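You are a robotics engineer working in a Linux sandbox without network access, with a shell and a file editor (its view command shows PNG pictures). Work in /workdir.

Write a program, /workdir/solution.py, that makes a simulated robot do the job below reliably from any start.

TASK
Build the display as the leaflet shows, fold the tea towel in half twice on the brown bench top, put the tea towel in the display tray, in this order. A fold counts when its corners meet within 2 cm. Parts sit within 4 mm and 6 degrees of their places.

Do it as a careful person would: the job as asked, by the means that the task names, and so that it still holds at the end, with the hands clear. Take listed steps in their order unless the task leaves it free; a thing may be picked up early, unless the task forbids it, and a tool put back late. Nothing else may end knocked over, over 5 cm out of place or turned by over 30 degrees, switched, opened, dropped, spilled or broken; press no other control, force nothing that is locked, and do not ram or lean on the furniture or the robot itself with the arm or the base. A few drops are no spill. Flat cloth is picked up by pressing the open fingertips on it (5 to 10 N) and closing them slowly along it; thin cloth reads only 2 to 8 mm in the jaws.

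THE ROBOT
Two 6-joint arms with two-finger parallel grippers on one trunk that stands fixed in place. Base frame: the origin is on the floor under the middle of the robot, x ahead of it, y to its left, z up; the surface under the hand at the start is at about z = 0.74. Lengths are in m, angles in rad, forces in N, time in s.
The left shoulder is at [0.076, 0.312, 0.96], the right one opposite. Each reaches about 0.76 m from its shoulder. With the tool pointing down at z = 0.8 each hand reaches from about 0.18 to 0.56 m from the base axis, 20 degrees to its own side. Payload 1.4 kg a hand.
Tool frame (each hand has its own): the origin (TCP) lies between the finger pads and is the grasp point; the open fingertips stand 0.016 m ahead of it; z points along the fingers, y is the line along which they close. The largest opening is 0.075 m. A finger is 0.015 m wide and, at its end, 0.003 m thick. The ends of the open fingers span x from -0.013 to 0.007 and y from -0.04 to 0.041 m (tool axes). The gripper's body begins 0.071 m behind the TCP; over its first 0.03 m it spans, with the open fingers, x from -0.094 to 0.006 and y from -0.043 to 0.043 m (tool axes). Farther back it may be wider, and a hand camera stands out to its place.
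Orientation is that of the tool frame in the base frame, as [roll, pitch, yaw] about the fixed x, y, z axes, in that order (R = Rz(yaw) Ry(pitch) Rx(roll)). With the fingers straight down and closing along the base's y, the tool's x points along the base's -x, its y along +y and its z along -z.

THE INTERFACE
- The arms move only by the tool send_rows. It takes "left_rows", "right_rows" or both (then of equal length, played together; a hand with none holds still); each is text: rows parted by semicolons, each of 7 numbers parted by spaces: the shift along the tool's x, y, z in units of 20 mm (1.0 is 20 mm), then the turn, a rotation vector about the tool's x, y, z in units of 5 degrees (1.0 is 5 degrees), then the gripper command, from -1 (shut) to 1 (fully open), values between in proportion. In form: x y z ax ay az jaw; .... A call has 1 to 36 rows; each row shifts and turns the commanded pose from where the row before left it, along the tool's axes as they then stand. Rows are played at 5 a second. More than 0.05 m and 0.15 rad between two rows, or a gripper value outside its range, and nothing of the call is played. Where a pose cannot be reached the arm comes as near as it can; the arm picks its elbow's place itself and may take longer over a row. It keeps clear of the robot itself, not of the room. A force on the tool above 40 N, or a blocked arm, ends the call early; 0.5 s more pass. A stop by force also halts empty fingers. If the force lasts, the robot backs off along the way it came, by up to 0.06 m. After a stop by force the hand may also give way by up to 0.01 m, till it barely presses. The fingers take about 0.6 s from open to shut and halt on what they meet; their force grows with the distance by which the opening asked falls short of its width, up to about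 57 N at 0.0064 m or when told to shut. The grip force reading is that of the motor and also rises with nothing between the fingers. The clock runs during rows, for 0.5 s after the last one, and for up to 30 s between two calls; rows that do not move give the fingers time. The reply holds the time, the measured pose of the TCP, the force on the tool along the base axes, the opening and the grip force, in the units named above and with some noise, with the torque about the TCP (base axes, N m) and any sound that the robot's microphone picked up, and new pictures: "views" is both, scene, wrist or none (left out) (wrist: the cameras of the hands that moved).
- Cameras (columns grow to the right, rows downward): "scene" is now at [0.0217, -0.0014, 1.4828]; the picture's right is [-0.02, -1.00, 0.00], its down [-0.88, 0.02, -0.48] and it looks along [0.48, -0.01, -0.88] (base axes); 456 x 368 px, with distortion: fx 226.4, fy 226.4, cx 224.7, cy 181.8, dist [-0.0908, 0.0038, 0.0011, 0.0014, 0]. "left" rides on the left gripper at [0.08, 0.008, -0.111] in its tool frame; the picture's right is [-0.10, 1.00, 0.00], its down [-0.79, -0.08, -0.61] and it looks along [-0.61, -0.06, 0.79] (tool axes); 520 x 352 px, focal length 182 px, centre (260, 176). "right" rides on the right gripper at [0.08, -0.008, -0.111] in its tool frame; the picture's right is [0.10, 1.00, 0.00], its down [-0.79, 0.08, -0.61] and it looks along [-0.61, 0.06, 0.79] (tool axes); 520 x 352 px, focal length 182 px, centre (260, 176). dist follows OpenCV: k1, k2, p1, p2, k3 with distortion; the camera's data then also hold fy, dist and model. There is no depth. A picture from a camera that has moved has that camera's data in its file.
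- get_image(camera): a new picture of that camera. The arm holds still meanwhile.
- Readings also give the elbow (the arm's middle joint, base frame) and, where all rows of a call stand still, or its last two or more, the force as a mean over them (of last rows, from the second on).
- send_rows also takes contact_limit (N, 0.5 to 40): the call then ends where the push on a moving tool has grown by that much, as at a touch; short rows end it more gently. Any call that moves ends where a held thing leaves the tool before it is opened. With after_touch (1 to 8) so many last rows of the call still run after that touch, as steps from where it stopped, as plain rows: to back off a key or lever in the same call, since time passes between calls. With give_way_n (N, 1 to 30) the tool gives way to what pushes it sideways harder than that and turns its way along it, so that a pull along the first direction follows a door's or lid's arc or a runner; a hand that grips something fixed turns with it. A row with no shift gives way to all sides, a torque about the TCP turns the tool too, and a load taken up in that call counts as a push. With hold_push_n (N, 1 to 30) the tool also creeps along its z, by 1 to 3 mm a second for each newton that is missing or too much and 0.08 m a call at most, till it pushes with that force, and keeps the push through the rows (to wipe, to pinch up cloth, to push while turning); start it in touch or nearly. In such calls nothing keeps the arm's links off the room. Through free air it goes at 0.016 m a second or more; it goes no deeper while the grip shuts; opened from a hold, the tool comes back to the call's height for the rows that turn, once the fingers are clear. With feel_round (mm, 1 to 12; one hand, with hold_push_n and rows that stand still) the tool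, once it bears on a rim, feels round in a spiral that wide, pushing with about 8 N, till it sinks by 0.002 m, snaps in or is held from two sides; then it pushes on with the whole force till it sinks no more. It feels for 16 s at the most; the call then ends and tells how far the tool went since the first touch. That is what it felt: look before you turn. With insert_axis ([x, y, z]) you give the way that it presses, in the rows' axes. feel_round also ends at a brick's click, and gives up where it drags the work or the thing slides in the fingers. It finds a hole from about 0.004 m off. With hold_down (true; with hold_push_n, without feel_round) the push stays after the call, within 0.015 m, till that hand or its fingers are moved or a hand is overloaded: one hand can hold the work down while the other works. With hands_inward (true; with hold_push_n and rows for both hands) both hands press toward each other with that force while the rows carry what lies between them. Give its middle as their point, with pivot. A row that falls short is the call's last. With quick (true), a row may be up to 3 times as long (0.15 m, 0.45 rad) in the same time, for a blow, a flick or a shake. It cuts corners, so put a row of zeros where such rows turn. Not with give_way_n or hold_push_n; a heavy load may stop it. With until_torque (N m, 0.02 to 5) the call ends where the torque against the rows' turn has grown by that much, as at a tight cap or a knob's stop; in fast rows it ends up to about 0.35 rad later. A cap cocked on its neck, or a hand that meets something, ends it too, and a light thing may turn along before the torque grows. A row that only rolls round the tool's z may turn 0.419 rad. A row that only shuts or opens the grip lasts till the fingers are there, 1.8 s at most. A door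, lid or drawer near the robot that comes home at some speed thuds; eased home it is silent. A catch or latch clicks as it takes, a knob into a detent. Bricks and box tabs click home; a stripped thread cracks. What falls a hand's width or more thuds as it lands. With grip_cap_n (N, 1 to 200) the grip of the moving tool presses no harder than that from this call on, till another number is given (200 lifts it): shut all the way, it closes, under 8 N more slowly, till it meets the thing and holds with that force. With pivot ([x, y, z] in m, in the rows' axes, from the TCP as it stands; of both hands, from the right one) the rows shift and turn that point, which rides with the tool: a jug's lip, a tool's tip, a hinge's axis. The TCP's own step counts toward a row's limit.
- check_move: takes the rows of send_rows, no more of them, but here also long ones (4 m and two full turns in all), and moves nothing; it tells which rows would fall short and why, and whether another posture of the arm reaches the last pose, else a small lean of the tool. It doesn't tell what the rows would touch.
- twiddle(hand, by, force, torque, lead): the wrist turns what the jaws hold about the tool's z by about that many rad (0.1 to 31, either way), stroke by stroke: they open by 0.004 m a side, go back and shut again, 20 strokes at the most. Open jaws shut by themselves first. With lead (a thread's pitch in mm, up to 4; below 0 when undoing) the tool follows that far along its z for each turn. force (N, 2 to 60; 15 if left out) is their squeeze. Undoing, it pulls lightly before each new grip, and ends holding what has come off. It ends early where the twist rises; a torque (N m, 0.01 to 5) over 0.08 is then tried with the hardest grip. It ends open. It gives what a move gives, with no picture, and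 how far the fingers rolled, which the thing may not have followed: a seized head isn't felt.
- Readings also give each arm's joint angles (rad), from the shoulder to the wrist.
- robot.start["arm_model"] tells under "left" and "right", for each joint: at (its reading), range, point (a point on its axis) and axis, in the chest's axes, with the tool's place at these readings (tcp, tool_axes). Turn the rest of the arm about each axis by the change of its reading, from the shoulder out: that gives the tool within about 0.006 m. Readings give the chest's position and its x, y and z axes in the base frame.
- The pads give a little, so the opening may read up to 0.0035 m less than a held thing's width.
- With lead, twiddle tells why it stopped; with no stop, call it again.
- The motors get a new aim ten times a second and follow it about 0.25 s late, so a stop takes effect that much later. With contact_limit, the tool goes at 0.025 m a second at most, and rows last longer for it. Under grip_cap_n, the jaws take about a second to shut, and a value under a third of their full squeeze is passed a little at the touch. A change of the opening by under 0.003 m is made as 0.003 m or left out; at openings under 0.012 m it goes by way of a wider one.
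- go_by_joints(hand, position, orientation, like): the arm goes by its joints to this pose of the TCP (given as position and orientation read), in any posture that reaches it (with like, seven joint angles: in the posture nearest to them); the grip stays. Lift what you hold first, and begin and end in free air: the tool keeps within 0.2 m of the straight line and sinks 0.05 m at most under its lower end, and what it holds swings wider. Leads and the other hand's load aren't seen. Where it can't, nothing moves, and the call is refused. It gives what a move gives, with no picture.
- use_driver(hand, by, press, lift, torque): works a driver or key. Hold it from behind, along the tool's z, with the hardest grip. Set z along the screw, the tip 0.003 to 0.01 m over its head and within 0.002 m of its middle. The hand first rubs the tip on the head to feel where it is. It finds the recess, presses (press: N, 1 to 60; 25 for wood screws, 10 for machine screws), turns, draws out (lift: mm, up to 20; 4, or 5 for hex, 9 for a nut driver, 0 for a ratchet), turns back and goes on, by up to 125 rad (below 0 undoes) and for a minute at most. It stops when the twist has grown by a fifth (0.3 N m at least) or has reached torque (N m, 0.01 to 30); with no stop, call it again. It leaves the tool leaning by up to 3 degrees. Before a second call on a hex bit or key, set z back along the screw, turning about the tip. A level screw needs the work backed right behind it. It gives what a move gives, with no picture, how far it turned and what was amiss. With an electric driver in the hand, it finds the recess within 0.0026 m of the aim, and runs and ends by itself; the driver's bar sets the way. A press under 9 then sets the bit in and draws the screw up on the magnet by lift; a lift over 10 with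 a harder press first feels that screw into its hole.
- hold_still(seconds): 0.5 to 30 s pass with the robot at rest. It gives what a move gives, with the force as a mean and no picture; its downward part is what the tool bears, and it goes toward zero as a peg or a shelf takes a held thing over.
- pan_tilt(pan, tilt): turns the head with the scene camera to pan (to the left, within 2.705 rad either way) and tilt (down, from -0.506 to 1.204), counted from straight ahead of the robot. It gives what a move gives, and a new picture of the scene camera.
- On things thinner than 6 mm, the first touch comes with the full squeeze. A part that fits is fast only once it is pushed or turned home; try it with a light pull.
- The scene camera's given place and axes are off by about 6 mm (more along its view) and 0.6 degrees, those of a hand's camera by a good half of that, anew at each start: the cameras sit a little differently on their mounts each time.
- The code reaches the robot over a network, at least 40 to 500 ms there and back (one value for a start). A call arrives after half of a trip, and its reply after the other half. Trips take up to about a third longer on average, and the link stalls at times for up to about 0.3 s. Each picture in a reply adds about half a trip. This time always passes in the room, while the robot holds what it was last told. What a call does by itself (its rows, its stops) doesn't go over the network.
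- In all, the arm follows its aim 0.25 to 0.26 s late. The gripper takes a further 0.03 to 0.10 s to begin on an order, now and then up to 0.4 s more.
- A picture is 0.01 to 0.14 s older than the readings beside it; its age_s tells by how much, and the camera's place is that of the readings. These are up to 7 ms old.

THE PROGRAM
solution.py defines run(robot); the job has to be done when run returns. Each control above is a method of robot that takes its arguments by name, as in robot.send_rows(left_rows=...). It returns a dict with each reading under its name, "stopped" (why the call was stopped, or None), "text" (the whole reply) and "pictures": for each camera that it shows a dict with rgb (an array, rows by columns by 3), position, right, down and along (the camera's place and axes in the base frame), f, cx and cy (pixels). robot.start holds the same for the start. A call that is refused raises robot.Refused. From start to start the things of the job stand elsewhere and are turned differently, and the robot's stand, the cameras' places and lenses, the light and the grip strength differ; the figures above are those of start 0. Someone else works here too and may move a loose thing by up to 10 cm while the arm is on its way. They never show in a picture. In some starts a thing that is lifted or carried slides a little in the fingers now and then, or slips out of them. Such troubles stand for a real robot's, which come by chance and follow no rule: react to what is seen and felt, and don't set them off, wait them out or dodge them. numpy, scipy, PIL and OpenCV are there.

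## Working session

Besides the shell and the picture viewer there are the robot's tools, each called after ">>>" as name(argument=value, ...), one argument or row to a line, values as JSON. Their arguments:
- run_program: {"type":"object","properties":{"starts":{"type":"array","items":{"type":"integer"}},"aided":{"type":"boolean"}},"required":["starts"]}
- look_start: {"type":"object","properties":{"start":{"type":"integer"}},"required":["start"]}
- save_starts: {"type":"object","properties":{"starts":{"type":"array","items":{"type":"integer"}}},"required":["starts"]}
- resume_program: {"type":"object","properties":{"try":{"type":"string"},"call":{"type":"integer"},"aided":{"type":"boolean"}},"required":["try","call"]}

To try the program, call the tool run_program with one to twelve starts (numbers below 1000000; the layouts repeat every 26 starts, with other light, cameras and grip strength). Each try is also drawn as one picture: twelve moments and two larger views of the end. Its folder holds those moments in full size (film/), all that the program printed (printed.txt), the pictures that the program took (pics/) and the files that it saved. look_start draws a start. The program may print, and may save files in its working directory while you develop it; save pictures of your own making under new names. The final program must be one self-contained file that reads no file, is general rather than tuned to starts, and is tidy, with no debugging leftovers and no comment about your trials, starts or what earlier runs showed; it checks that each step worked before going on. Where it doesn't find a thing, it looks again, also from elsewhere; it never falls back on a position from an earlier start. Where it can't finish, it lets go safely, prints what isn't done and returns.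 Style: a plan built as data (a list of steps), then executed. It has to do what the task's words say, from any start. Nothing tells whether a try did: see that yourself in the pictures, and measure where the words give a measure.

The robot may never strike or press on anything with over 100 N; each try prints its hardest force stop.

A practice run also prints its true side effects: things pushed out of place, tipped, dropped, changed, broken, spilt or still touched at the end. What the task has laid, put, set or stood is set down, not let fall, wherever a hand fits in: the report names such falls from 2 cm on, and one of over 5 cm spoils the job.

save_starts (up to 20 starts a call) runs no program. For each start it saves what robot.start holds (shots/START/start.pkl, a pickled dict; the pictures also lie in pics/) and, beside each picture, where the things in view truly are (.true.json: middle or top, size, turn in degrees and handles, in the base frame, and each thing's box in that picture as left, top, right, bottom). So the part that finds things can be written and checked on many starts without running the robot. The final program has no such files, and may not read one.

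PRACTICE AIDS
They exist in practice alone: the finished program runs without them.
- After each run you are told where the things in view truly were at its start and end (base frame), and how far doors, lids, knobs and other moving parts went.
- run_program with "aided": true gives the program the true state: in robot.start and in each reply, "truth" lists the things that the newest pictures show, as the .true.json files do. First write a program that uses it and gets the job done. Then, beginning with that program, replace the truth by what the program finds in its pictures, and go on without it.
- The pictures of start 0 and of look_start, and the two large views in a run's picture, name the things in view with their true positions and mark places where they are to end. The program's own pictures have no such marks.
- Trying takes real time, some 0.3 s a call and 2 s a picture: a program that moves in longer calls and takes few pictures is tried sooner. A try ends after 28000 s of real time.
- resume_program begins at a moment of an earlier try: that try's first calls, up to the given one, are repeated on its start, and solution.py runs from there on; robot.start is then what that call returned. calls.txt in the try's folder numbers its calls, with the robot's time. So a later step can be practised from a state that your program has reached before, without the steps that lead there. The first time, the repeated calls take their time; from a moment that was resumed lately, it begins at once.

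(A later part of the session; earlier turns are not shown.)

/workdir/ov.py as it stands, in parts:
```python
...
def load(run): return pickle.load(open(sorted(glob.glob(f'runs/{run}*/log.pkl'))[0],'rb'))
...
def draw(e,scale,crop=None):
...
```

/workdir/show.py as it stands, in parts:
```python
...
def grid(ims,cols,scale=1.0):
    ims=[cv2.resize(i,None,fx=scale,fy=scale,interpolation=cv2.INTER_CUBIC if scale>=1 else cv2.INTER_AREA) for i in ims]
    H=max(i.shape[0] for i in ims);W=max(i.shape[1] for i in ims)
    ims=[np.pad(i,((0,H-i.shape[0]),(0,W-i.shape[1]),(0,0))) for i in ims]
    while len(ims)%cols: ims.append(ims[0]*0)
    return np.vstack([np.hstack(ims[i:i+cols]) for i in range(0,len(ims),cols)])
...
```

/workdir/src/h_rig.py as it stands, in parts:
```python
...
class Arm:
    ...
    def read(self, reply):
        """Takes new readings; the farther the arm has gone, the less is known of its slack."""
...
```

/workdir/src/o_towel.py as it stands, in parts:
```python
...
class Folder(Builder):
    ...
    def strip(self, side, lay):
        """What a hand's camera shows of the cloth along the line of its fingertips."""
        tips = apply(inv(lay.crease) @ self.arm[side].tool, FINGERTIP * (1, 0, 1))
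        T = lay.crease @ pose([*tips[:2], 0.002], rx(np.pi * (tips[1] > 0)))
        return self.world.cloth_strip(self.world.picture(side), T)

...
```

```bash
cd /workdir && cat > t108.py <<'E'
import sys,glob,re
for r in sys.argv[1:]:
    for d in sorted(glob.glob('runs/%s_*'%r)):
        t=open(d+'/printed.txt').read()
        print(d[5:].replace('_start',':'),' | '.join(m.strip() for m in re.findall(r'(?:F1|F2| S) W\d+(?: -?\d+,-?\d+)+ t\d+ [\d.]+(?: [0-3]{4})?',t)))
E
python3 t108.py 052 053 055; cat runs/053_start156/printed.txt; ls runs | cut -c1-3 | uniq -c | tr '\n' ' '
```

```text
052:260 
052:263 F1 W6 4,-2 4,-1 t17 0.53 | F2 W22 -17,-9 -4,-3 -12,-11 1,-5 t27 0.27 0321
052:265 
052:268 F1 W7 5,-1 4,-1 t18 0.53 | F2 W14 -7,-9 -4,-11 -3,1 0,-1 t38 0.26 0321 | S W235 14,8 9,-4 226,6 221,-6 t43 0.4
052:272 F1 W48 -2,22 -48,9 t39 0.52 | F2 W40 -6,37 8,35 -5,4 9,3 t49 0.27 0321 | S W221 6,-36 -3,-35 220,6 211,7 t49 0.44
052:279 F1 W8 7,4 -5,4 t17 0.52 | F2 W26 -19,-7 -2,10 -16,-18 1,0 t32 0.27 0321 | S W256 19,4 2,-5 253,31 236,21 t43 0.42
052:287 
052:292 F1 W6 4,-2 -2,-3 t18 0.53 | F2 W39 -20,33 -12,15 -3,17 5,-1 t54 0.26 0321 | S W121 -3,-9 -53,-20 116,-31 66,-41 t40 0.25
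052:296 F1 W6 -1,-1 -4,-1 t18 0.54 | F2 W31 -18,22 6,27 -22,0 2,5 t36 0.27 0231 | S W192 18,46 -155,51 191,-16 17,-11 t49 0.27
052:300 
052:308 F1 W23 2,12 -20,9 t35 0.52 | F2 W36 -3,35 6,32 -8,3 1,0 t43 0.26 0321 | S W152 -1,-5 8,-32 141,2 150,-24 t51 0.29
052:311 F1 W6 1,1 -4,2 t18 0.53 | F2 W27 -9,24 9,25 -16,1 2,2 t42 0.28 0321 | S W228 2,-26 0,-9 227,7 225,24 t50 0.42
053:156 F1 W7 4,0 -4,2 t18 0.52 | F2 W26 -9,-7 -3,8 -4,-24 2,-8 t34 0.27 0321 | S W28 -12,-10 -25,-6 12,-19 -1,-14 t48 0.26
053:158 F1 W7 2,1 -4,1 t18 0.53 | F2 W23 -19,-10 -14,4 2,-13 7,1 t34 0.27 0321 | S W30 -24,-18 -16,0 -4,-20 4,-2 t48 0.27
053:161 F1 W41 -1,20 -37,15 t46 0.53 | F2 W65 -27,3 16,43 -44,-46 -1,-6 t49 0.28 0321 | S W55 5,27 8,48 -1,-25 2,-5 t57 0.27
053:166 F1 W6 5,-1 -1,0 t16 0.53 | F2 W11 -8,-1 -2,4 -4,-4 2,1 t35 0.27 0321 | S W14 5,-7 -4,-2 10,-1 1,4 t40 0.25
053:168 F1 W5 5,1 2,1 t16 0.53 | F2 W20 -14,-8 -13,-8 -2,-3 -1,-3 t33 0.27 0321 | S W28 -13,-10 -9,-7 -7,-16 -3,-12 t36 0.27
053:175 F1 W8 0,-1 -5,-2 t19 0.52 | F2 W23 -16,9 -7,11 -3,-6 6,-4 t38 0.28 0321 | S W21 7,11 -4,15 16,-4 5,-1 t51 0.25
053:183 F1 W5 -1,-2 2,0 t28 0.52 | F2 W17 -9,2 4,6 -11,-9 2,-5 t33 0.27 0321 | S W18 1,-3 -6,-1 -2,-15 -9,-12 t35 0.25
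053:186 F1 W6 4,-3 -2,-2 t17 0.53 | F2 W21 -19,-9 -1,0 -16,-8 2,1 t31 0.27 0321 | S W16 2,-10 -13,-7 12,-5 -3,-2 t35 0.25
053:189 F1 W8 3,0 -6,1 t21 0.51 | F2 W16 -8,-2 -4,-10 -3,-4 1,-12 t50 0.25 0321 | S W17 -1,0 -10,-12 5,1 -4,-11 t61 0.19
053:196 F1 W6 4,0 -3,0 t18 0.52 | F2 W15 -11,-3 -1,-1 -6,-9 4,-7 t36 0.27 0321 | S W22 -7,-10 -11,-8 1,-10 -3,-8 t49 0.25
053:202 F1 W19 5,6 -17,7 t29 0.52 | F2 W22 -15,0 -3,10 -10,-18 2,-7 t34 0.27 0321 | S W23 -12,1 11,15 -1,-6 22,7 t48 0.27
053:207 F1 W5 0,1 -2,0 t28 0.51 | F2 W14 -9,-5 -6,-6 -2,-5 1,-6 t19 0.27 0321 | S W15 0,-6 -7,-6 8,-8 1,-8 t41 0.27
055:156 F1 W8 7,3 -5,4 t17 0.52 | F2 W13 -11,-7 -7,-2 -3,-2 1,3 t29 0.28 0321
055:158 F1 W24 2,12 -21,10 t28 0.52 | F2 W37 -33,-15 -8,14 -24,-27 1,2 t29 0.28 0321
055:161 F1 W17 -3,0 -15,-1 t20 0.51 | F2 W44 -4,20 6,31 2,13 12,24 t43 0.28 0231
055:166 F1 W9 7,4 -2,5 t29 0.52 | F2 W23 -8,3 -5,2 -5,19 -2,18 t34 0.28 0231
055:168 F1 W5 -2,2 1,1 t27 0.52 | F2 W25 -6,9 -16,6 3,-13 -7,-16 t40 0.26 0321
055:175 F1 W6 0,1 -3,0 t18 0.53 | F2 W22 -8,5 -14,3 10,-1 4,-3 t41 0.26 0321
055:183 F1 W5 -3,2 -3,1 t18 0.53 | F2 W19 -5,5 -3,12 0,-11 2,-4 t42 0.27 0321
055:186 F1 W8 0,2 -6,1 t18 0.52 | F2 W45 18,11 -45,-3 37,7 -26,-7 t43 0.27 0231
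055:189 F1 W7 -2,0 -4,0 t19 0.53 | F2 W111 -36,81 -21,39 -25,62 -10,20 t43 0.29 0231
055:196 F1 W8 7,4 0,6 t28 0.5 | F2 W16 -12,-6 -8,-2 -3,-10 1,-6 t38 0.27 0321
055:202 F1 W7 7,-1 5,-1 t16 0.53 | F2 W263 24,-184 -114,-169 -9,-62 -148,-48 t32 0.4 0231
055:207 F1 W5 -1,0 2,0 t28 0.52 | F2 W34 -22,17 6,20 -33,-1 -5,2 t44 0.24 0231
11:26 12:45 13:59 14:73  a -17 -5 w 2.4 2.4 L0.6 s125 < 4,3 -5,4  > < 4,0 -4,2  >  125 F1 W7 4,0 -4,2 t18 0.52
15:125 16:137  a 4 4 i12 i11 m1 w 6.3 7.7 L0.8 s125 < -13,-4 -1,8 3,-8 > < -9,-7 -2,8 2,-9 >  200 F2 W26 -9,-7 -3,8 -4,-24 2,-8 t34 0.27 0321
17:200 18:214 19:254  a -4 -2 w 8.4 6.6 L-0.2 s0  295 S W28 -12,-10 -25,-6 12,-19 -1,-14 t48 0.26
  in tray [20. 28.]
calls 296 sim 660s real 931s cpu 31s
      1 002       1 004       1 005       2 006       3 007       1 008       1 009       3 010       1 011       8 012       1 013       1 014       1 015       1 016       1 017       1 018       1 019       1 020       4 021       4 022       3 023       4 024       1 025       4 026       1 027       1 028       8 029       6 030       8 031       8 032       8 033       6 034       8 035      12 036      10 037      12 038       1 039       1 040       1 041       1 042       1 043      12 044      12 045      12 046       1 047      12 048      12 049      12 050      12 051      12 052      12 053       1 054      12 055 
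```

```bash
cd /workdir && cat t99.py; for s in 156 158 166 186; do python3 ov.py 053_start$s 125-215 | tr '\n' ';'; echo; done; grep -n "FINGERTIP\b\|^STRIPE\|^CHECK\|STRIPE =\|CHECK =" src/*.py | head; sed -n '/def cloth_edge/,/def cloth_strip/p;/def stripe(/,/^    def /p' src/i_world.py
```

```text
from ov import *
import re
# t99.py RUN starts cam: F2 pinch: first strip, last strip, shut, hanging, open
os.environ['RAW']='1';ims=[];cam=sys.argv[3];fold=int(sys.argv[4]) if len(sys.argv)>4 else 1
for s in sys.argv[2].split(','):
    L=load(sys.argv[1]+'_start'+s);tag=lambda e:[x[1] for x in e['notes'] if not isinstance(x,str) and x[0]==fold]
    T={str(tag(e)[0]):e for e in L if e['cam']==cam and tag(e)}
    c=[e for e in L if e['cam']==cam and e['n']<T['shut']['n']][-4:]
    row=[draw(e,1.25,(170,145,362,285)) for e in (c[0],c[-1],T['shut'])]+[draw(T[k],0.8,(110,100,410,319)) for k in ('2','open')]
    cv2.putText(row[0],s,(3,30),0,0.6,(0,0,255),2);ims+=row
cv2.imwrite('v/a.png',grid(ims,5,1))
125 s ;128 s ;132 s ;140 s ;144 s ;145 l ;146 r ;153 r ;155 l ;156 r ;158 l ;159 r ;161 l ;162 r ;164 l ;165 r ;172 l (1, 'shut');173 r (1, 'shut');177 l (1, 2);178 r (1, 2);183 s (1, 'laid');187 l (1, 2);188 r (1, 2);193 s (1, 'laid');195 l (1, 'open');196 r (1, 'open');200 s ;203 s ;207 s ;
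136 s (0, 'laid');144 s (0, 'laid');149 s ;152 s ;156 s ;166 s ;170 s ;171 l ;172 r ;179 r ;185 r ;187 l ;188 r ;190 l ;191 r ;193 l ;194 r ;197 l ;198 r ;204 l (1, 'shut');205 r (1, 'shut');209 l (1, 2);210 r (1, 2);215 s (1, 'laid');
126 s ;130 s ;140 s ;144 s ;145 l ;146 r ;153 r ;155 l ;156 r ;158 l ;159 r ;161 l ;162 r ;164 l ;165 r ;171 l (1, 'shut');172 r (1, 'shut');176 l (1, 2);177 r (1, 2);182 s (1, 'laid');186 l (1, 2);187 r (1, 2);192 s (1, 'laid');194 l (1, 'open');195 r (1, 'open');199 s ;202 s ;206 s ;
128 s (0, 'laid');136 s (0, 'laid');141 s ;144 s ;148 s ;156 s ;160 s ;161 l ;162 r ;169 r ;171 l ;172 r ;174 l ;175 r ;177 l ;178 r ;180 l ;181 r ;188 l (1, 'shut');189 r (1, 'shut');194 s leaflet True q0.75 s1.36 n103|q0.74 s1.35 n103 u0 ; tray True q0.69 s1.55 n303|q0.69 s1.56 n303 u0 [2 0 0] yaw 0 tilt 0/0; post block True q0.88 s1.23 n118|q0.87 s1.23 n118 u0 [-1  1  0] yaw 0 tilt 0/0; sign True q0.94 s1.24 n151|q0.94 s1.24 n151 u1 [-1  3 -1] yaw 0 tilt 0/0; label True q0.99 s1.50 n91|q1.00 s1.52 n90 u0 [-2  0  0] yaw -0 tilt 0/0; hoop True q0.77 s1.37 n47|q0.78 s1.38 n46 u0 [-1  2  0] yaw 1 tilt 1/0; first post True q0.87 s1.30 n55|q0.89 s1.30 n55 u1 [-1  2 -1] yaw -90 tilt 0/0; second post True q0.91 s1.42 n56|q0.91 s1.42 n56 u0 [-1  2  0] yaw -90 tilt 0/0;197 s ;201 s ;202 l ;203 r ;210 r ;212 l ;213 r ;215 l ;
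src/i_world.py:7:FINGERTIP = np.array([0.0047, 0.002, 0.0164])
src/i_world.py:9:CHECK, STRIPE = 0.046, 0.015
src/i_world.py:138:        tips = np.array([FINGERTIP * (1, s, 1) + (0, s * arm.width / 2, 0) for s in (-1, 1)])
src/o_towel.py:196:        frame, out = lay.crease @ pose([-lay.head, 0, height], rz(np.pi * (end < 0))), end * apply(G, FINGERTIP * (1, 0, 1))[1]
src/o_towel.py:226:            miss = self.edge_miss(self.world.picture(side), lay, G, apply(G, FINGERTIP * (1, 0, 1))[2] - 0.001)
src/o_towel.py:251:        tips = apply(inv(lay.crease) @ self.arm[side].tool, FINGERTIP * (1, 0, 1))
    def stripe(self, view, T, length=CHECK, width=0.02):
        """How far along x the towel's nearest light stripe lies from the origin of a frame on it; None if unseen."""
        local = lattice((-length, length), (-width, width), (0.004, 0.004), (90, 15, 1))
        P = apply(T, local)
        uv = view.project(P)
        shown = view.shows(uv) & ~hidden(view.T[:3, 3], P, self.screens(view))
        angles = local[shown, :1] * 2 * np.pi / CHECK * (1, 2, 3)
        terms = np.c_[np.cos(angles), np.sin(angles), np.ones(len(angles))]
        fit = np.linalg.lstsq(terms, -sample(view.tones(), uv)[shown, 0], rcond=None)[0]
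        if shown.mean() < 0.3 or np.hypot(fit[0], fit[3]) < 0.06:
            return None
        return np.arctan2(fit[3], fit[0]) * CHECK / (2 * np.pi)

    def cloth_strip(self, view, T):
    def cloth_edge(self, view, T, half, out, reach=0.03):
        """Points at which the cloth ends, sought across a line that runs to either side of a frame's y axis."""
        count = int(half / 0.0025)
        P = apply(T, lattice((-half, half), (out - reach, out + reach), (0, 0), (count, int(reach / 0.0005), 1)))
        P = P.reshape(-1, count, 3).swapaxes(0, 1)
        uv = view.project(P)
        shown = view.shows(uv)
        shown[shown] = ~hidden(view.T[:3, 3], P[shown], self.screens(view))
        cloth = np.clip((sample(view.tones(), uv)[..., 0] - 0.3) / 0.15, -1, 1) * shown
        ends = np.clip(np.cumsum(cloth, 1).argmax(1), 8, P.shape[1] - 10)
        return np.array([(row[k] + row[k + 1]) / 2 for row, tone, k in zip(P, cloth, ends)
                         if tone[k - 8:k].mean() > 0.6 and tone[k + 2:k + 9].mean() < -0.6]).reshape(-1, 3)

    def trace_towel(self, view):
        """Refines the towel's outline from its edges in a picture."""
        towel = self.towel
        seen = [self.cloth_edge(view, towel.T @ pose(UP * 0.002, rz((k - 1) * np.pi / 2)), towel.size[1 - k % 2] / 2 - 0.008,
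                                towel.size[k % 2] / 2) for k in range(4)]
        if sum(map(len, seen)) > 10:
            towel.fit(seen)
```

```bash
cd /workdir && python3 t99.py 053 156,166,186,196,207 right && cp v/a.png v/b.png && RAW=1 python3 ov.py 053_start166 3 1.2 146 145 194 195 199:130,120,320,280 140:130,120,320,280
```

```text
(no output)
```

View /workdir/v/b.png

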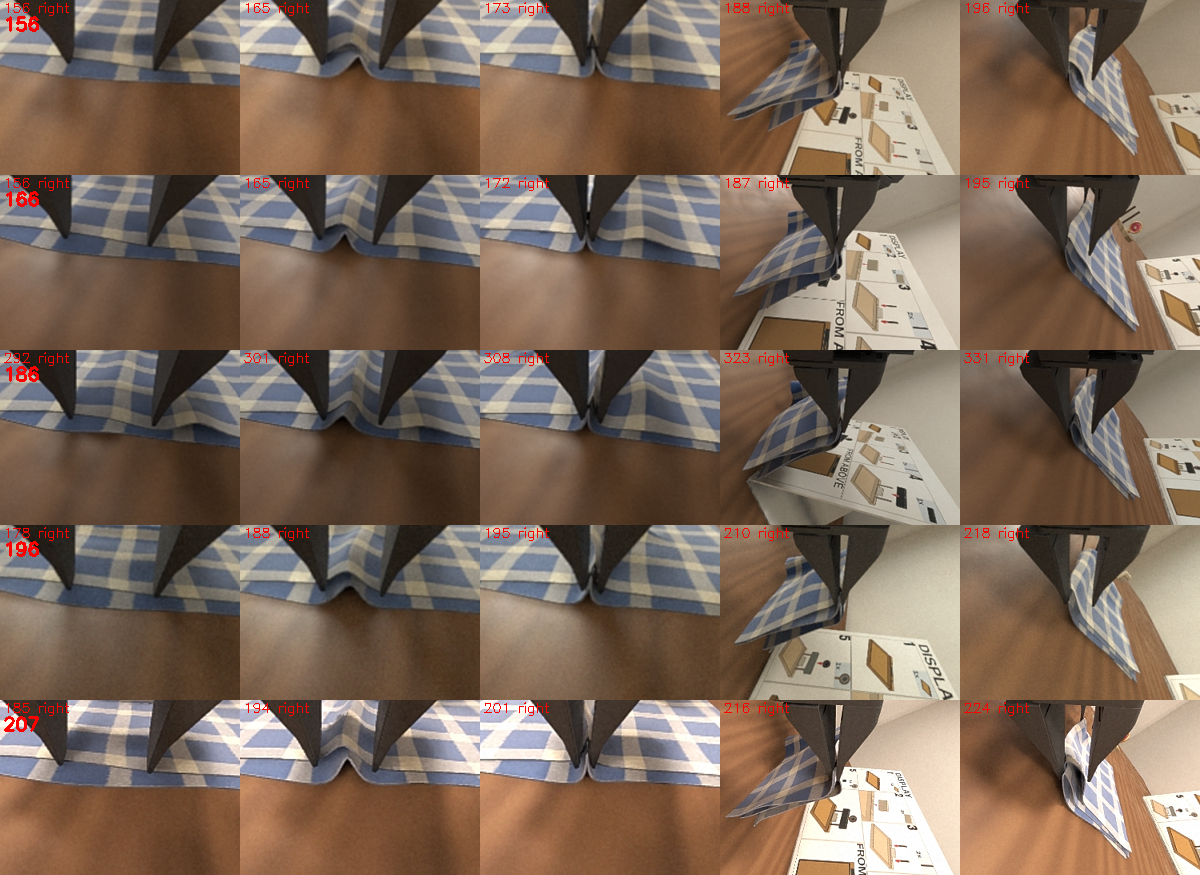

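View /workdir/v/a.png

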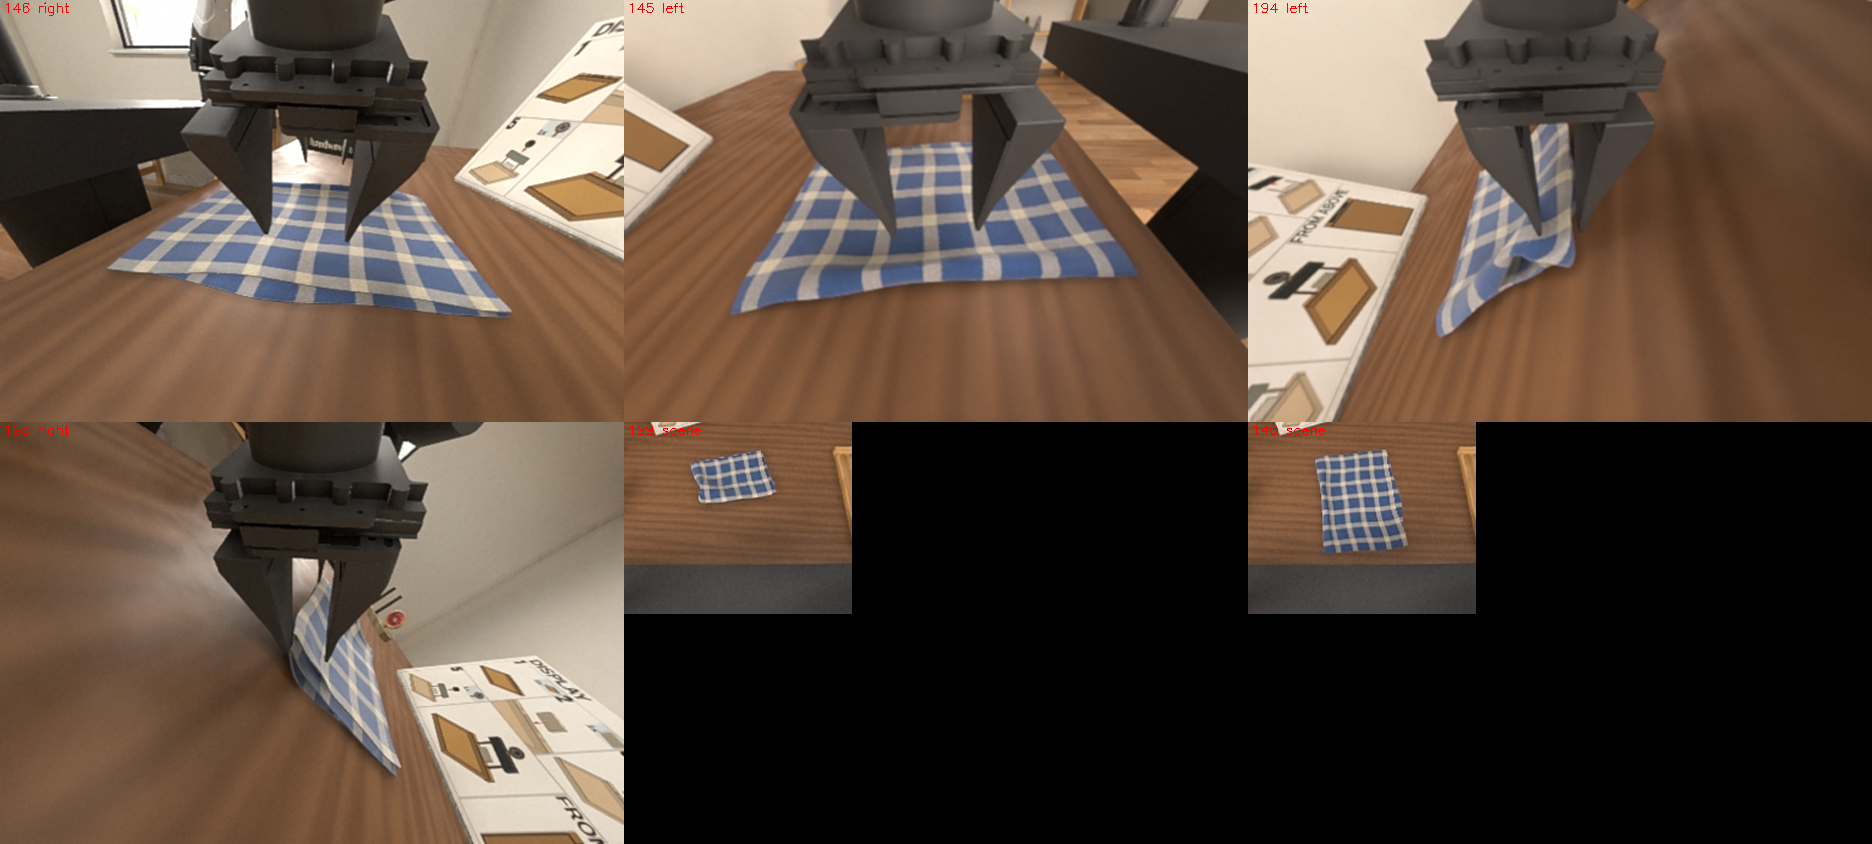

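```bash
cd /workdir && ls -d /tmp/src_* /tmp/*.py 2>/dev/null | tr '\n' ' '; ls runs/052_start268; for d in /tmp/src_*; do echo "== $d"; sed -n '/^class Stow/,/^class Folder/p' $d/o_towel.py 2>/dev/null | head -22 | cut -c1-220; done | head -90
```

```text
/tmp/e.py /tmp/e1.py /tmp/e2.py /tmp/e3.py /tmp/e4.py /tmp/src_0800 /tmp/src_0915 /tmp/src_1120 /tmp/src_1130 /tmp/src_1230 /tmp/src_1330 /tmp/src_1430 /tmp/src_1545 /tmp/src_1700 /tmp/src_1850 /tmp/src_1930 calls.txt
film
film.png
log.pkl
pics
printed.txt
solution.py
state_0.pkl
state_106.pkl
state_107.pkl
state_122.pkl
state_139.pkl
state_14.pkl
state_165.pkl
state_166.pkl
state_180.pkl
state_199.pkl
state_220.pkl
state_237.pkl
state_24.pkl
state_25.pkl
state_260.pkl
state_286.pkl
state_287.pkl
state_299.pkl
state_309.pkl
state_321.pkl
state_348.pkl
state_349.pkl
state_363.pkl
state_378.pkl
state_397.pkl
state_42.pkl
state_423.pkl
state_43.pkl
state_440.pkl
state_441.pkl
state_461.pkl
state_475.pkl
state_489.pkl
state_5.pkl
state_532.pkl
state_54.pkl
state_546.pkl
state_592.pkl
state_6.pkl
state_606.pkl
state_62.pkl
state_620.pkl
state_634.pkl
state_638.pkl
state_659.pkl
state_679.pkl
state_77.pkl
texts.txt
== /tmp/src_0800
== /tmp/src_0915
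== /tmp/src_1120
== /tmp/src_1130
== /tmp/src_1230
== /tmp/src_1330
== /tmp/src_1430
class Stow(Lay):
    """Lifting the folded towel by its last crease, to lay it with its middle at a place."""

    def __init__(self, towel, place, lean, inset):
        self.opening, self.force, self.pull, self.loose = PAR["carry"], PAR["force3"], PAR["pull3"], -1
        self.depth, self.head = towel.size[1], self.opening - PAR["off"]
        super().__init__(towel, rz(np.pi / 2), place @ pose([self.depth / 2 - self.head, 0, 0]))
        self.crease, self.tail = self.crease @ pose([self.depth / 2 + PAR["off"], 0, 0]), self.depth - self.head
        self.insets, self.tilts = {-1: PAR["loose3"], 1: inset}, {-1: 0.45, 1: 0.0}
        self.lean, self.swing, self.sweep, self.clear, self.release = lean, lean, PAR["sweep3"], 0.05, PAR["release"]
        self.guided = PAR["guided"]

    def tool(self, S, G):
        """On the way to the tray, the right hand tilts its camera away from the display."""
        share = np.clip((S - self.crease)[1, 3] / (self.goal - self.crease)[1, 3] * 1.4 - 0.2, 0, 1) * (G[1, 3] > 0)
        return S @ G @ pose(TIPS, ry(PAR["dodge"] * share)) @ pose(-TIPS)

    def jaws_at(self, width):
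        """One finger stands still on the bench while the other one draws the plies against it."""
        roll = np.arcsin(PAR["stack"] / max(width, PAR["stack"] / np.sin(PAR["roll"])))
        return self.crease @ pose(R=ry(roll)) @ pose([-width / 2, 0, 0])

== /tmp/src_1545
class Stow(Lay):
    """Lifting the folded towel's last crease just over the tray's far wall, and drawing the towel in after it."""

    def __init__(self, towel, tray, lean, inset):
        self.opening, self.force, self.pull, self.loose = PAR["carry"], PAR["force3"], PAR["pull3"], 0
        self.depth, self.head = towel.size[1], self.opening - PAR["off"]
        x = 0.004 + self.depth / 2 - self.head
        super().__init__(towel, rz(np.pi / 2), tray @ pose([x, -0.018, 0.005]))
        self.crease = self.crease @ pose([self.depth / 2 - self.head, 0, 0])
        self.insets, self.tilts = {-1: PAR["inset3"], 1: inset}, {-1: 0.0, 1: 0.0}
        self.lean, self.swing, self.lift, self.release, self.gain = lean, lean, PAR["lift"], PAR["release"], PAR["gain"]
        self.landing = [(-0.12 - x, self.lift - 0.005), (-0.08 - x, self.lift - 0.005), (-0.02, 0.022)]

    def jaws_at(self, width):
        """One finger holds the plies down while the other one pushes the crease up against it."""
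        roll = np.arcsin(PAR["stack"] / max(width, PAR["stack"] / np.sin(PAR["roll"])))
        return self.crease @ pose(R=ry(roll)) @ pose([width / 2, 0, 0])

    def mark(self, world, view, y):
        """How far along x the towel's side lies from where it was thought to be at y."""
        edge = world.cloth_edge(view, self.crease @ pose([0, y, 0.002], rz(-np.pi / 2)), 0.03, self.head)
        return None if len(edge) < 5 else np.median(apply(inv(self.crease), edge)[:, 0]) - self.head
== /tmp/src_1700
class Stow(Lay):
    """Lifting both ends of the folded towel's last crease just over the tray's far wall, and drawing it in."""

    def __init__(self, towel, tray, lean):
        self.opening, self.force, self.pull, self.loose = PAR["carry"], PAR["force3"], PAR["pull3"], 0
        self.depth, self.head, self.heading, self.toes, self.wide = towel.size[1], PAR["head"], np.pi, np.zeros(1), self.opening
        x = self.depth / 2 - self.head - 0.004
        super().__init__(towel, rz(np.pi / 2), tray @ pose([x, -0.015, 0.005]))
        self.crease = self.crease @ pose([self.depth / 2 - self.head, 0, 0])
        self.insets, self.tilts = dict.fromkeys((1, -1), self.opening - PAR["off"]), dict.fromkeys((1, -1), 0.0)
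        self.lean, self.lift, self.release, self.gain = lean, PAR["lift"], PAR["release"], PAR["gain"]
        self.landing = [(-0.12 - x, self.lift - 0.005, 0.3 * lean), (-0.08 - x, self.lift - 0.005, 0.4 * lean), (-0.02, 0.022, lean)]

    def hand(self, S, G, width):
        """The inner finger holds the plies down while the outer one pushes their ends up against it."""
        tips, end = apply(G, TIPS), np.sign(G[1, 3])
        roll = np.arcsin(PAR["stack"] / max(width, PAR["stack"] / np.sin(PAR["roll"])))
        return S @ pose(tips, rx(-end * roll)) @ pose(Y_AXIS * end * width / 2 - tips) @ G

    def mark(self, world, view, y):
        """How far along x the towel's side lies from where it was thought to be at y."""
        edge = world.cloth_edge(view, self.crease @ pose([0, y, 0.002], rz(-np.pi / 2)), 0.03, self.head)
== /tmp/src_1850
class Stow(Lay):
    """Lifting both ends of the folded towel's last crease just over the tray's far wall, and drawing it in."""

    def __init__(self, towel, tray, lean):
        self.opening, self.force, self.pull, self.loose = PAR["carry"], PAR["force3"], PAR["pull3"], 0
        self.depth, self.head, self.heading, self.toes, self.wide = towel.size[1], PAR["head"], np.pi, np.zeros(1), self.opening
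        x = self.depth / 2 - self.head - 0.004
        super().__init__(towel, rz(np.pi / 2 + np.pi * PAR['round']), tray @ pose([x, -0.015, 0.005]))
        self.crease = self.crease @ pose([self.depth / 2 - self.head, 0, 0])
        self.insets, self.tilts = dict.fromkeys((1, -1), self.opening - PAR["off"]), dict.fromkeys((1, -1), 0.0)
        self.lean, self.lift, self.release, self.gain = lean, PAR["lift"], PAR["release"], PAR["gain"]
        self.landing = [(-0.12 - x, self.lift - 0.005, 0.3 * lean), (-0.08 - x, self.lift - 0.005, 0.4 * lean), (-0.02, 0.022, lean)]

    def hand(self, S, G, width):
```

```bash
cd /workdir && for r in $(ls runs | cut -c1-3 | uniq | tail -24); do d=$(ls -d runs/${r}_* | head -1); echo -n "$r: "; grep -A6 '^class Stow' $d/solution.py | grep '"""' | head -1 | cut -c1-130; grep -h '^CONFIG' $d/solution.py | cut -c1-260; grep -hoE ' S [^t]*t[0-9]+' runs/${r}_*/printed.txt | head -12 | tr '\n' ';'; echo; done 2>/dev/null | cut -c1-700
```

```text
032: CONFIG={'exp': 'cloth1', 'verbose': 0, 'acts': '', 'par': [{'inset2': 0.025, 'force2': 4, 'opening2': 0.075, 'lean': 0.6}, {'inset2': 0.025, 'force2': 6, 'opening2': 0.075, 'lean': 0.6}, {'inset2': 0.03, 'force2': 3, 'opening2': 0.075, 'lean': 0.6}, {'inset2':

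033: CONFIG={'exp': 'cloth1', 'verbose': 0, 'acts': '', 'par': [{'force2': 6, 'opening2': 0.075, 'swing': 0.6}, {'force2': 10, 'opening2': 0.075, 'swing': 0.6}, {'force2': 15, 'opening2': 0.075, 'swing': 0.6}, {'force2': 20, 'opening2': 0.075, 'swing': 0.6}, {'forc

034: CONFIG={'exp': 'under', 'verbose': 0, 'acts': '', 'par': [{}, {'still': 0.0}, {'force4': 14.0, 'force5': 3.0}, {'still': 0.0, 'force4': 14.0, 'force5': 10.0}, {'shift': 0.012, 'inset4': 0.025}, {'tilt4': 0.0, 'force5': 10.0}]}

035: CONFIG={'exp': 'cloth1', 'last': 14, 'verbose': 0, 'acts': '', 'par': [{}, {'pull2': 0.008, 'spot': (0.03, 0.13)}, {'inset2': 0.018, 'force2': 12.0, 'spot': (0.15, 0.05)}, {'pull2': 0.008, 'inset2': 0.018, 'swing': 0.3}]}

036: CONFIG={'exp': 'cloth1', 'verbose': 0, 'acts': '', 'par': [{'stow': '21'}, {'opening2': 0.06, 'stow': '12'}, {'stow': '12'}, {'opening2': 0.06, 'stow': '21'}]}

037: CONFIG={'exp': 'cloth1', 'verbose': 0, 'acts': '', 'par': [{'stow': '21'}, {'opening2': 0.06, 'stow': '12'}, {'stow': '12'}, {'opening2': 0.06, 'stow': '21'}]}

038: CONFIG={'exp': 'cloth1', 'verbose': 0, 'acts': '', 'par': [{'stow': '22'}, {'opening2': 0.05, 'carry': 0.045, 'stow': '22'}, {'opening2': 0.05, 'dragw': 0.06, 'stow': '22'}, {'opening2': 0.04, 'carry': 0.045, 'dragw': 0.06, 'stow': '22'}]}

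039: CONFIG={'exp': 'cloth1', 'verbose': 0, 'acts': '', 'resume': '038', 'par': [{'watch': (0,), 'last': 12}]}

040: CONFIG={'exp': 'cloth1', 'verbose': 0, 'acts': '', 'resume': '038', 'par': [{'watch': (0,), 'last': 12}]}

041: CONFIG={'exp': 'cloth1', 'verbose': 0, 'acts': '', 'resume': '038', 'par': [{'watch': (2,), 'stow': '2', 'slow': 1, 'force2': 5.0}]}

042: CONFIG={'exp': 'cloth1', 'verbose': 0, 'acts': '', 'resume': '038', 'par': [{'watch': (2,), 'stow': '2', 'slow': 1}, {'watch': (2,), 'stow': '2', 'slow': 1, 'stack': 0.0015}]}

043: CONFIG={'exp': 'cloth1', 'verbose': 0, 'acts': '', 'resume': '038', 'par': [{'watch': (2,), 'stow': '2', 'slow': 1}, {'watch': (2,), 'stow': '2', 'slow': 1, 'stack': 0.0015}]}

044:     """Lifting the folded towel by the side with its first crease, to lay it with its middle at a place."""
CONFIG={'exp': 'cloth1', 'verbose': 0, 'acts': '', 'par': [{'watch': (2,)}, {'opening': 0.053, 'opening2': 0.053, 'watch': (2,)}]}
 S W82 -2,23 -23,79 53,-17 33,38 t51; S W197 2,31 24,109 2,-165 24,-87 t60; S W137 5,12 -107,68 116,-68 3,-11 t33; S W111 -13,-9 -73,31 83,-63 23,-22 t57; S W140 -36,11 14,38 35,80 87,108 t50; S W69 4,8 -17,47 26,-57 3,-18 t46; S W50 0,-1 -21,41 19,-46 -1,-3 t49; S W101 -6,87 12,61 15,36 34,9 t53; S W81 -1,-4 22,78 20,-38 44,44 t44;
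045:     """Lifting the folded towel by its last crease, to lay it with its middle at a place."""
CONFIG={'exp': 'cloth1', 'verbose': 0, 'acts': '', 'par': [{'watch': (0, 1, 2)}, {'skew': 0.03, 'carry': 0.048, 'watch': (0, 1, 2)}]}
 S W36 -28,7 3,-1 -31,16 0,7 t43; S W43 -3,6 -35,-23 14,37 -18,7 t37; S W116 -48,78 -91,47 54,24 12,-6 t52; S W29 -24,15 1,-8 -27,8 -2,-15 t46; S W141 -54,114 15,59 22,-5 92,-60 t51; S W50 -20,5 -22,-34 4,49 2,9 t41; S W99 -43,90 -20,61 0,25 23,-4 t41; S W13 -12,4 0,0 -6,-1 6,-5 t40; S W44 2,-15 -39,-14 40,6 -1,7 t51;
046:     """Lifting the folded towel by its last crease, and drawing it in over the tray's far wall, which combs its plies."""
CONFIG={'exp': 'cloth1', 'verbose': 0, 'acts': '', 'par': [{'watch': (1, 2), 'carry': 0.05}, {'skew': 0.03, 'carry': 0.06, 'watch': (1, 2)}]}
 S W126 -34,-106 -71,-102 31,-15 -5,-11 t45; S W261 -19,-259 -74,-136 19,-31 -35,91 t60; S W33 -7,-10 -3,7 -5,-32 -1,-15 t28; S W36 -7,-9 1,12 -9,-33 -1,-12 t31; S W43 -5,-11 -10,1 15,-39 10,-27 t41; S W109 -38,-67 -66,-72 10,-16 -18,-21 t47; S W245 -47,-220 -60,-215 13,-23 1,-18 t45; S W176 -35,-152 -24,-133 -8,-35 3,-16 t52;
047:     """Lifting the folded towel by its last crease, and drawing it in over the tray's far wall, which combs its plies."""
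CONFIG={'exp': 'cloth1', 'resume': '046', 'verbose': 0, 'acts': '', 'par': [{'watch': (2,), 'carry': 0.055, 'slow': 1}]}
 S W120 -48,-82 -54,-89 4,-14 -2,-20 t44;
048:     """Lifting both ends of the folded towel's last crease just over the tray's far wall, and drawing it in."""
CONFIG={'exp': 'cloth1', 'verbose': 0, 'par': [{'watch': (2,), 'tags': ('down', 'shut', 1, 3, 4, 5, 'open')}]}
 S W12 -3,-8 -5,0 -4,-5 -6,3 t32; S W35 15,24 9,32 -6,0 -12,7 t50; S W27 -3,8 16,21 2,-7 21,5 t48; S W14 4,-9 -3,-7 1,2 -6,4 t38; S W16 1,-5 -10,-7 1,-2 -10,-4 t47; S W21 -11,-2 -16,7 4,-12 -1,-3 t32; S W21 -14,-10 -3,-4 -9,-13 2,-7 t38; S W13 -5,-1 2,2 -5,7 2,10 t61; S W49 -38,-11 4,18 -38,-29 4,0 t37; S W31 1,12 -2,30 12,-3 9,13 t44; S W24 -21,-10 -9,3 -14,-8 -2,5 t44;
049:     """Lifting both ends of the folded towel's last crease just over the tray's far wall, and drawing it in."""
CONFIG={'exp': 'cloth1', 'verbose': 0, 'par': [{'watch': (0,), 'tags': ('shut', 2, 4, 'open')}, {'watch': (0,), 'tags': ('shut', 2, 4, 'open'), 'carry': 0.04, 'off': 0.008}]}
 S W9 4,-4 -5,-4 4,-4 -5,-4 t30; S W25 -18,-9 -21,-4 5,-8 2,-3 t42; S W26 -4,0 6,24 2,-18 12,6 t37; S W20 -14,-13 -6,-7 -7,-4 1,2 t45; S W17 -14,-8 -3,-2 -6,0 5,6 t41; S W15 -13,-3 -8,0 -3,2 2,5 t39; S W15 -12,-3 -2,-3 -1,-6 9,-6 t29; S W31 8,8 10,27 1,-4 3,15 t42; S W17 -9,-12 -7,-3 2,-13 4,-4 t43; S W80 -13,-16 -62,-42 50,28 2,2 t35;
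050:     """Lifting both ends of the folded towel's last crease just over the tray's far wall, and drawing it in."""
CONFIG={'exp': 'cloth1', 'verbose': 0, 'acts': '', 'par': [{'swing2': 1.1, 'leans2': (1.0, 0.85, 0.6, 0.3), 'last': 14, 'watch': (1,), 'tags': (2, 4, 'open')}, {'swing2': 1.1, 'last': 14, 'watch': (1,), 'tags': (2, 4, 'open')}]}

051:     """Lifting both ends of the folded towel's last crease just over the tray's far wall, and drawing it in."""
CONFIG={'exp': 'full', 'verbose': 0, 'par': [{}, {'beyond': 0.1}]}
 S W24 -13,-19 -9,-8 -1,-4 3,6 t48; S W36 -9,-8 -7,0 14,-32 16,-23 t51; S W18 -2,-3 9,-2 6,5 17,6 t38; S W23 -1,-5 -2,-8 -4,-13 -5,-17 t34; S W19 -15,-11 -11,1 -3,-15 1,-2 t37; S W20 -1,-3 -6,5 -1,-18 -6,-10 t43; S W16 0,5 1,8 4,-4 5,-1 t48; S W17 -12,2 -5,12 -5,-10 2,0 t50;
052:     """Lifting both ends of the folded towel's last crease just over the tray's far wall, and drawing it in."""
CONFIG={'exp': 'full', 'verbose': 0, 'par': [{'round': 1, 'head': 0.026, 'skew': -0.022}, {'round': 1, 'head': 0.026}]}
 S W235 14,8 9,-4 226,6 221,-6 t43; S W221 6,-36 -3,-35 220,6 211,7 t49; S W256 19,4 2,-5 253,31 236,21 t43; S W121 -3,-9 -53,-20 116,-31 66,-41 t40; S W192 18,46 -155,51 191,-16 17,-11 t49; S W152 -1,-5 8,-32 141,2 150,-24 t51; S W228 2,-26 0,-9 227,7 225,24 t50;
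053:     """Lifting both ends of the folded towel's last crease just over the tray's far wall, and drawing it in."""
CONFIG={'exp': 'full', 'verbose': 0, 'acts': '', 'skip': (4, 5, 6, 7, 8, 9, 10, 20), 'last': 19, 'par': [{'relay': 1, 'watch': (1, 2), 'tags': ('shut', 2, 'open')}, {'relay': 1, 'spine': 0.009, 'watch': (1, 2), 'tags': ('shut', 2, 'open')}]}
 S W28 -12,-10 -25,-6 12,-19 -1,-14 t48; S W30 -24,-18 -16,0 -4,-20 4,-2 t48; S W55 5,27 8,48 -1,-25 2,-5 t57; S W14 5,-7 -4,-2 10,-1 1,4 t40; S W28 -13,-10 -9,-7 -7,-16 -3,-12 t36; S W21 7,11 -4,15 16,-4 5,-1 t51; S W18 1,-3 -6,-1 -2,-15 -9,-12 t35; S W16 2,-10 -13,-7 12,-5 -3,-2 t35; S W17 -1,0 -10,-12 5,1 -4,-11 t61; S W22 -7,-10 -11,-8 1,-10 -3,-8 t49; S W23 -12,1 11,15 -1,-6 22,7 t48; S W15 0,-6 -7,-6 8,-8 1,-8 t41;
054:     """Lifting both ends of the folded towel's last crease just over the tray's far wall, and drawing it in."""
CONFIG={'exp': 'full', 'verbose': 0, 'acts': '', 'resume': '053', 'last': 14, 'par': [{'watch': (0,), 'strips': 1, 'tags': ('down', 'step', 0, 1, 2, 4, 'open')}]}

055:     """Lifting both ends of the folded towel's last crease just over the tray's far wall, and drawing it in."""
CONFIG={'exp': 'full', 'verbose': 0, 'acts': '', 'skip': (4, 5, 6, 7, 8, 9, 10, 20), 'last': 16, 'par': [{'drift': 1}, {'over': 3, 'drift': 1}]}
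```

```bash
cd /workdir && grep -o 'spine=[0-9.]*' runs/053_start156/solution.py runs/051_start260/solution.py runs/049*/solution.py | sort | uniq -c | head -4; for s in 186 202 189 207; do grep -A4 '^15:' runs/055_start$s/printed.txt | cut -c1-420; done; python3 ov.py 055_start186 120-175 | cut -c1-30 | tr '\n' ';'; python3 ov.py 055_start202 120-175 | cut -c1-30| tr '\n' ';'
```

```text
      1 runs/049_start156/solution.py:spine=0.02
      1 runs/049_start158/solution.py:spine=0.02
      1 runs/049_start161/solution.py:spine=0.02
      1 runs/049_start166/solution.py:spine=0.02
15:136 16:150  a 8 3 i19 i19 m2 d87/92 d87/92 d86/92 d86/92 d86/93 d86/93 d87/92 d87/92 w 0.0 0.0 L0.8 s125Trouble when trying to fold the towel again: the fingers have not caught the towel
 a 10 3 i20 i19 m2 d89/92 d90/92 d89/91 d89/90 d88/91 d88/91 d88/91 d88/91 w 0.0 3.1 L0.8 s125Trouble when trying to fold the towel again: the fingers have not caught the towel
 a 13 - i20 i22 m1 d88/87 d88/86 d88/86 d87/85 d87/84 d87/84 d87/84 d87/84 w 6.2 8.0 L0.8 s125  272 F2 W45 18,11 -45,-3 37,7 -26,-7 t43 0.27 0231
calls 273 sim 556s real 844s cpu 45s
15:115 16:129  a 18 4 i9 m0 d88/99 d88/99 d89/98 d88/98 d88/97 d88/96 d87/96 d88/96 w 0.0 6.8 L0.8 s125Trouble when trying to fold the towel again: the fingers have not caught the towel
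 a 16 2 i8 i8 m2 d95/93 d95/93 d95/93 d94/93 d94/93 d94/93 d94/93 d94/93 w 0.6 8.4 L0.8 s125Trouble when trying to fold the towel again: the fingers have not caught the towel
 a 12 4 i9 m-2 d94/92 d93/92 d94/93 d93/93 d93/92 d93/93 d92/92 d92/92 w 0.0 7.6 L0.8 s125Trouble when trying to fold the towel again: the fingers have not caught the towel
 a 19 -6 i9 i13 m1 d93/89 d92/89 d92/89 d92/88 d93/89 d93/88 d92/88 d92/88 w 3.6 2.2 L0.8 s125  288 F2 W263 24,-184 -114,-169 -9,-62 -148,-48 t32 0.4 0231
calls 289 sim 557s real 847s cpu 50s
15:133 16:147  a 12 7 i19 i18 m2 d90/94 d90/94 d90/94 d90/93 d89/93 d90/93 d90/93 d90/93 w 2.0 3.3 L0.8 s125  194 F2 W111 -36,81 -21,39 -25,62 -10,20 t43 0.29 0231
calls 195 sim 409s real 621s cpu 37s
15:117 16:131  a 6 5 i15 i15 m1 d87/93 d87/93 d88/93 d87/94 d87/94 d87/94 d87/93 d87/93 w 2.0 1.7 L0.8 s125  176 F2 W34 -22,17 6,20 -33,-1 -5,2 t44 0.24 0231
calls 177 sim 378s real 549s cpu 35s
136 s ;139 s ;143 s ;153 s ;157 s ;158 l ;159 r ;166 r ;168 l ;169 r ;171 l ;172 r ;174 l ;175 r ;122 s ;132 s ;136 s ;137 l ;138 r ;145 r ;147 l ;148 r ;150 l ;151 r ;153 l ;154 r ;156 l ;157 r ;167 s leaflet True q0.94 s1.33;170 s ;174 s ;175 l ;
```

```bash
cd /workdir && grep -o '\bspine=[0-9.]*' runs/053_start156/solution.py runs/055_start156/solution.py; cat > t109.py <<'E'
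from ov import *
os.environ['RAW']='1';ims=[]
for a in sys.argv[1:]:
    r,ns=a.split(':');L=load(r)
    for n in map(int,ns.split(',')):
        e=[e for e in L if e['n']==n][0];ims.append(draw(e,1.25,(130,120,390,300)));cv2.putText(ims[-1],r[-3:],(3,30),0,0.6,(0,0,255),2)
cv2.imwrite('v/a.png',grid(ims,5,1))
E
python3 t109.py 055_start186:158,168,171,174,177,159,169,172,175,178 055_start202:137,147,150,153,156,138,148,151,154,157 053_start166:145,155,158,161,164
```

```text
runs/053_start156/solution.py:spine=0.02
runs/055_start156/solution.py:spine=0.013
```

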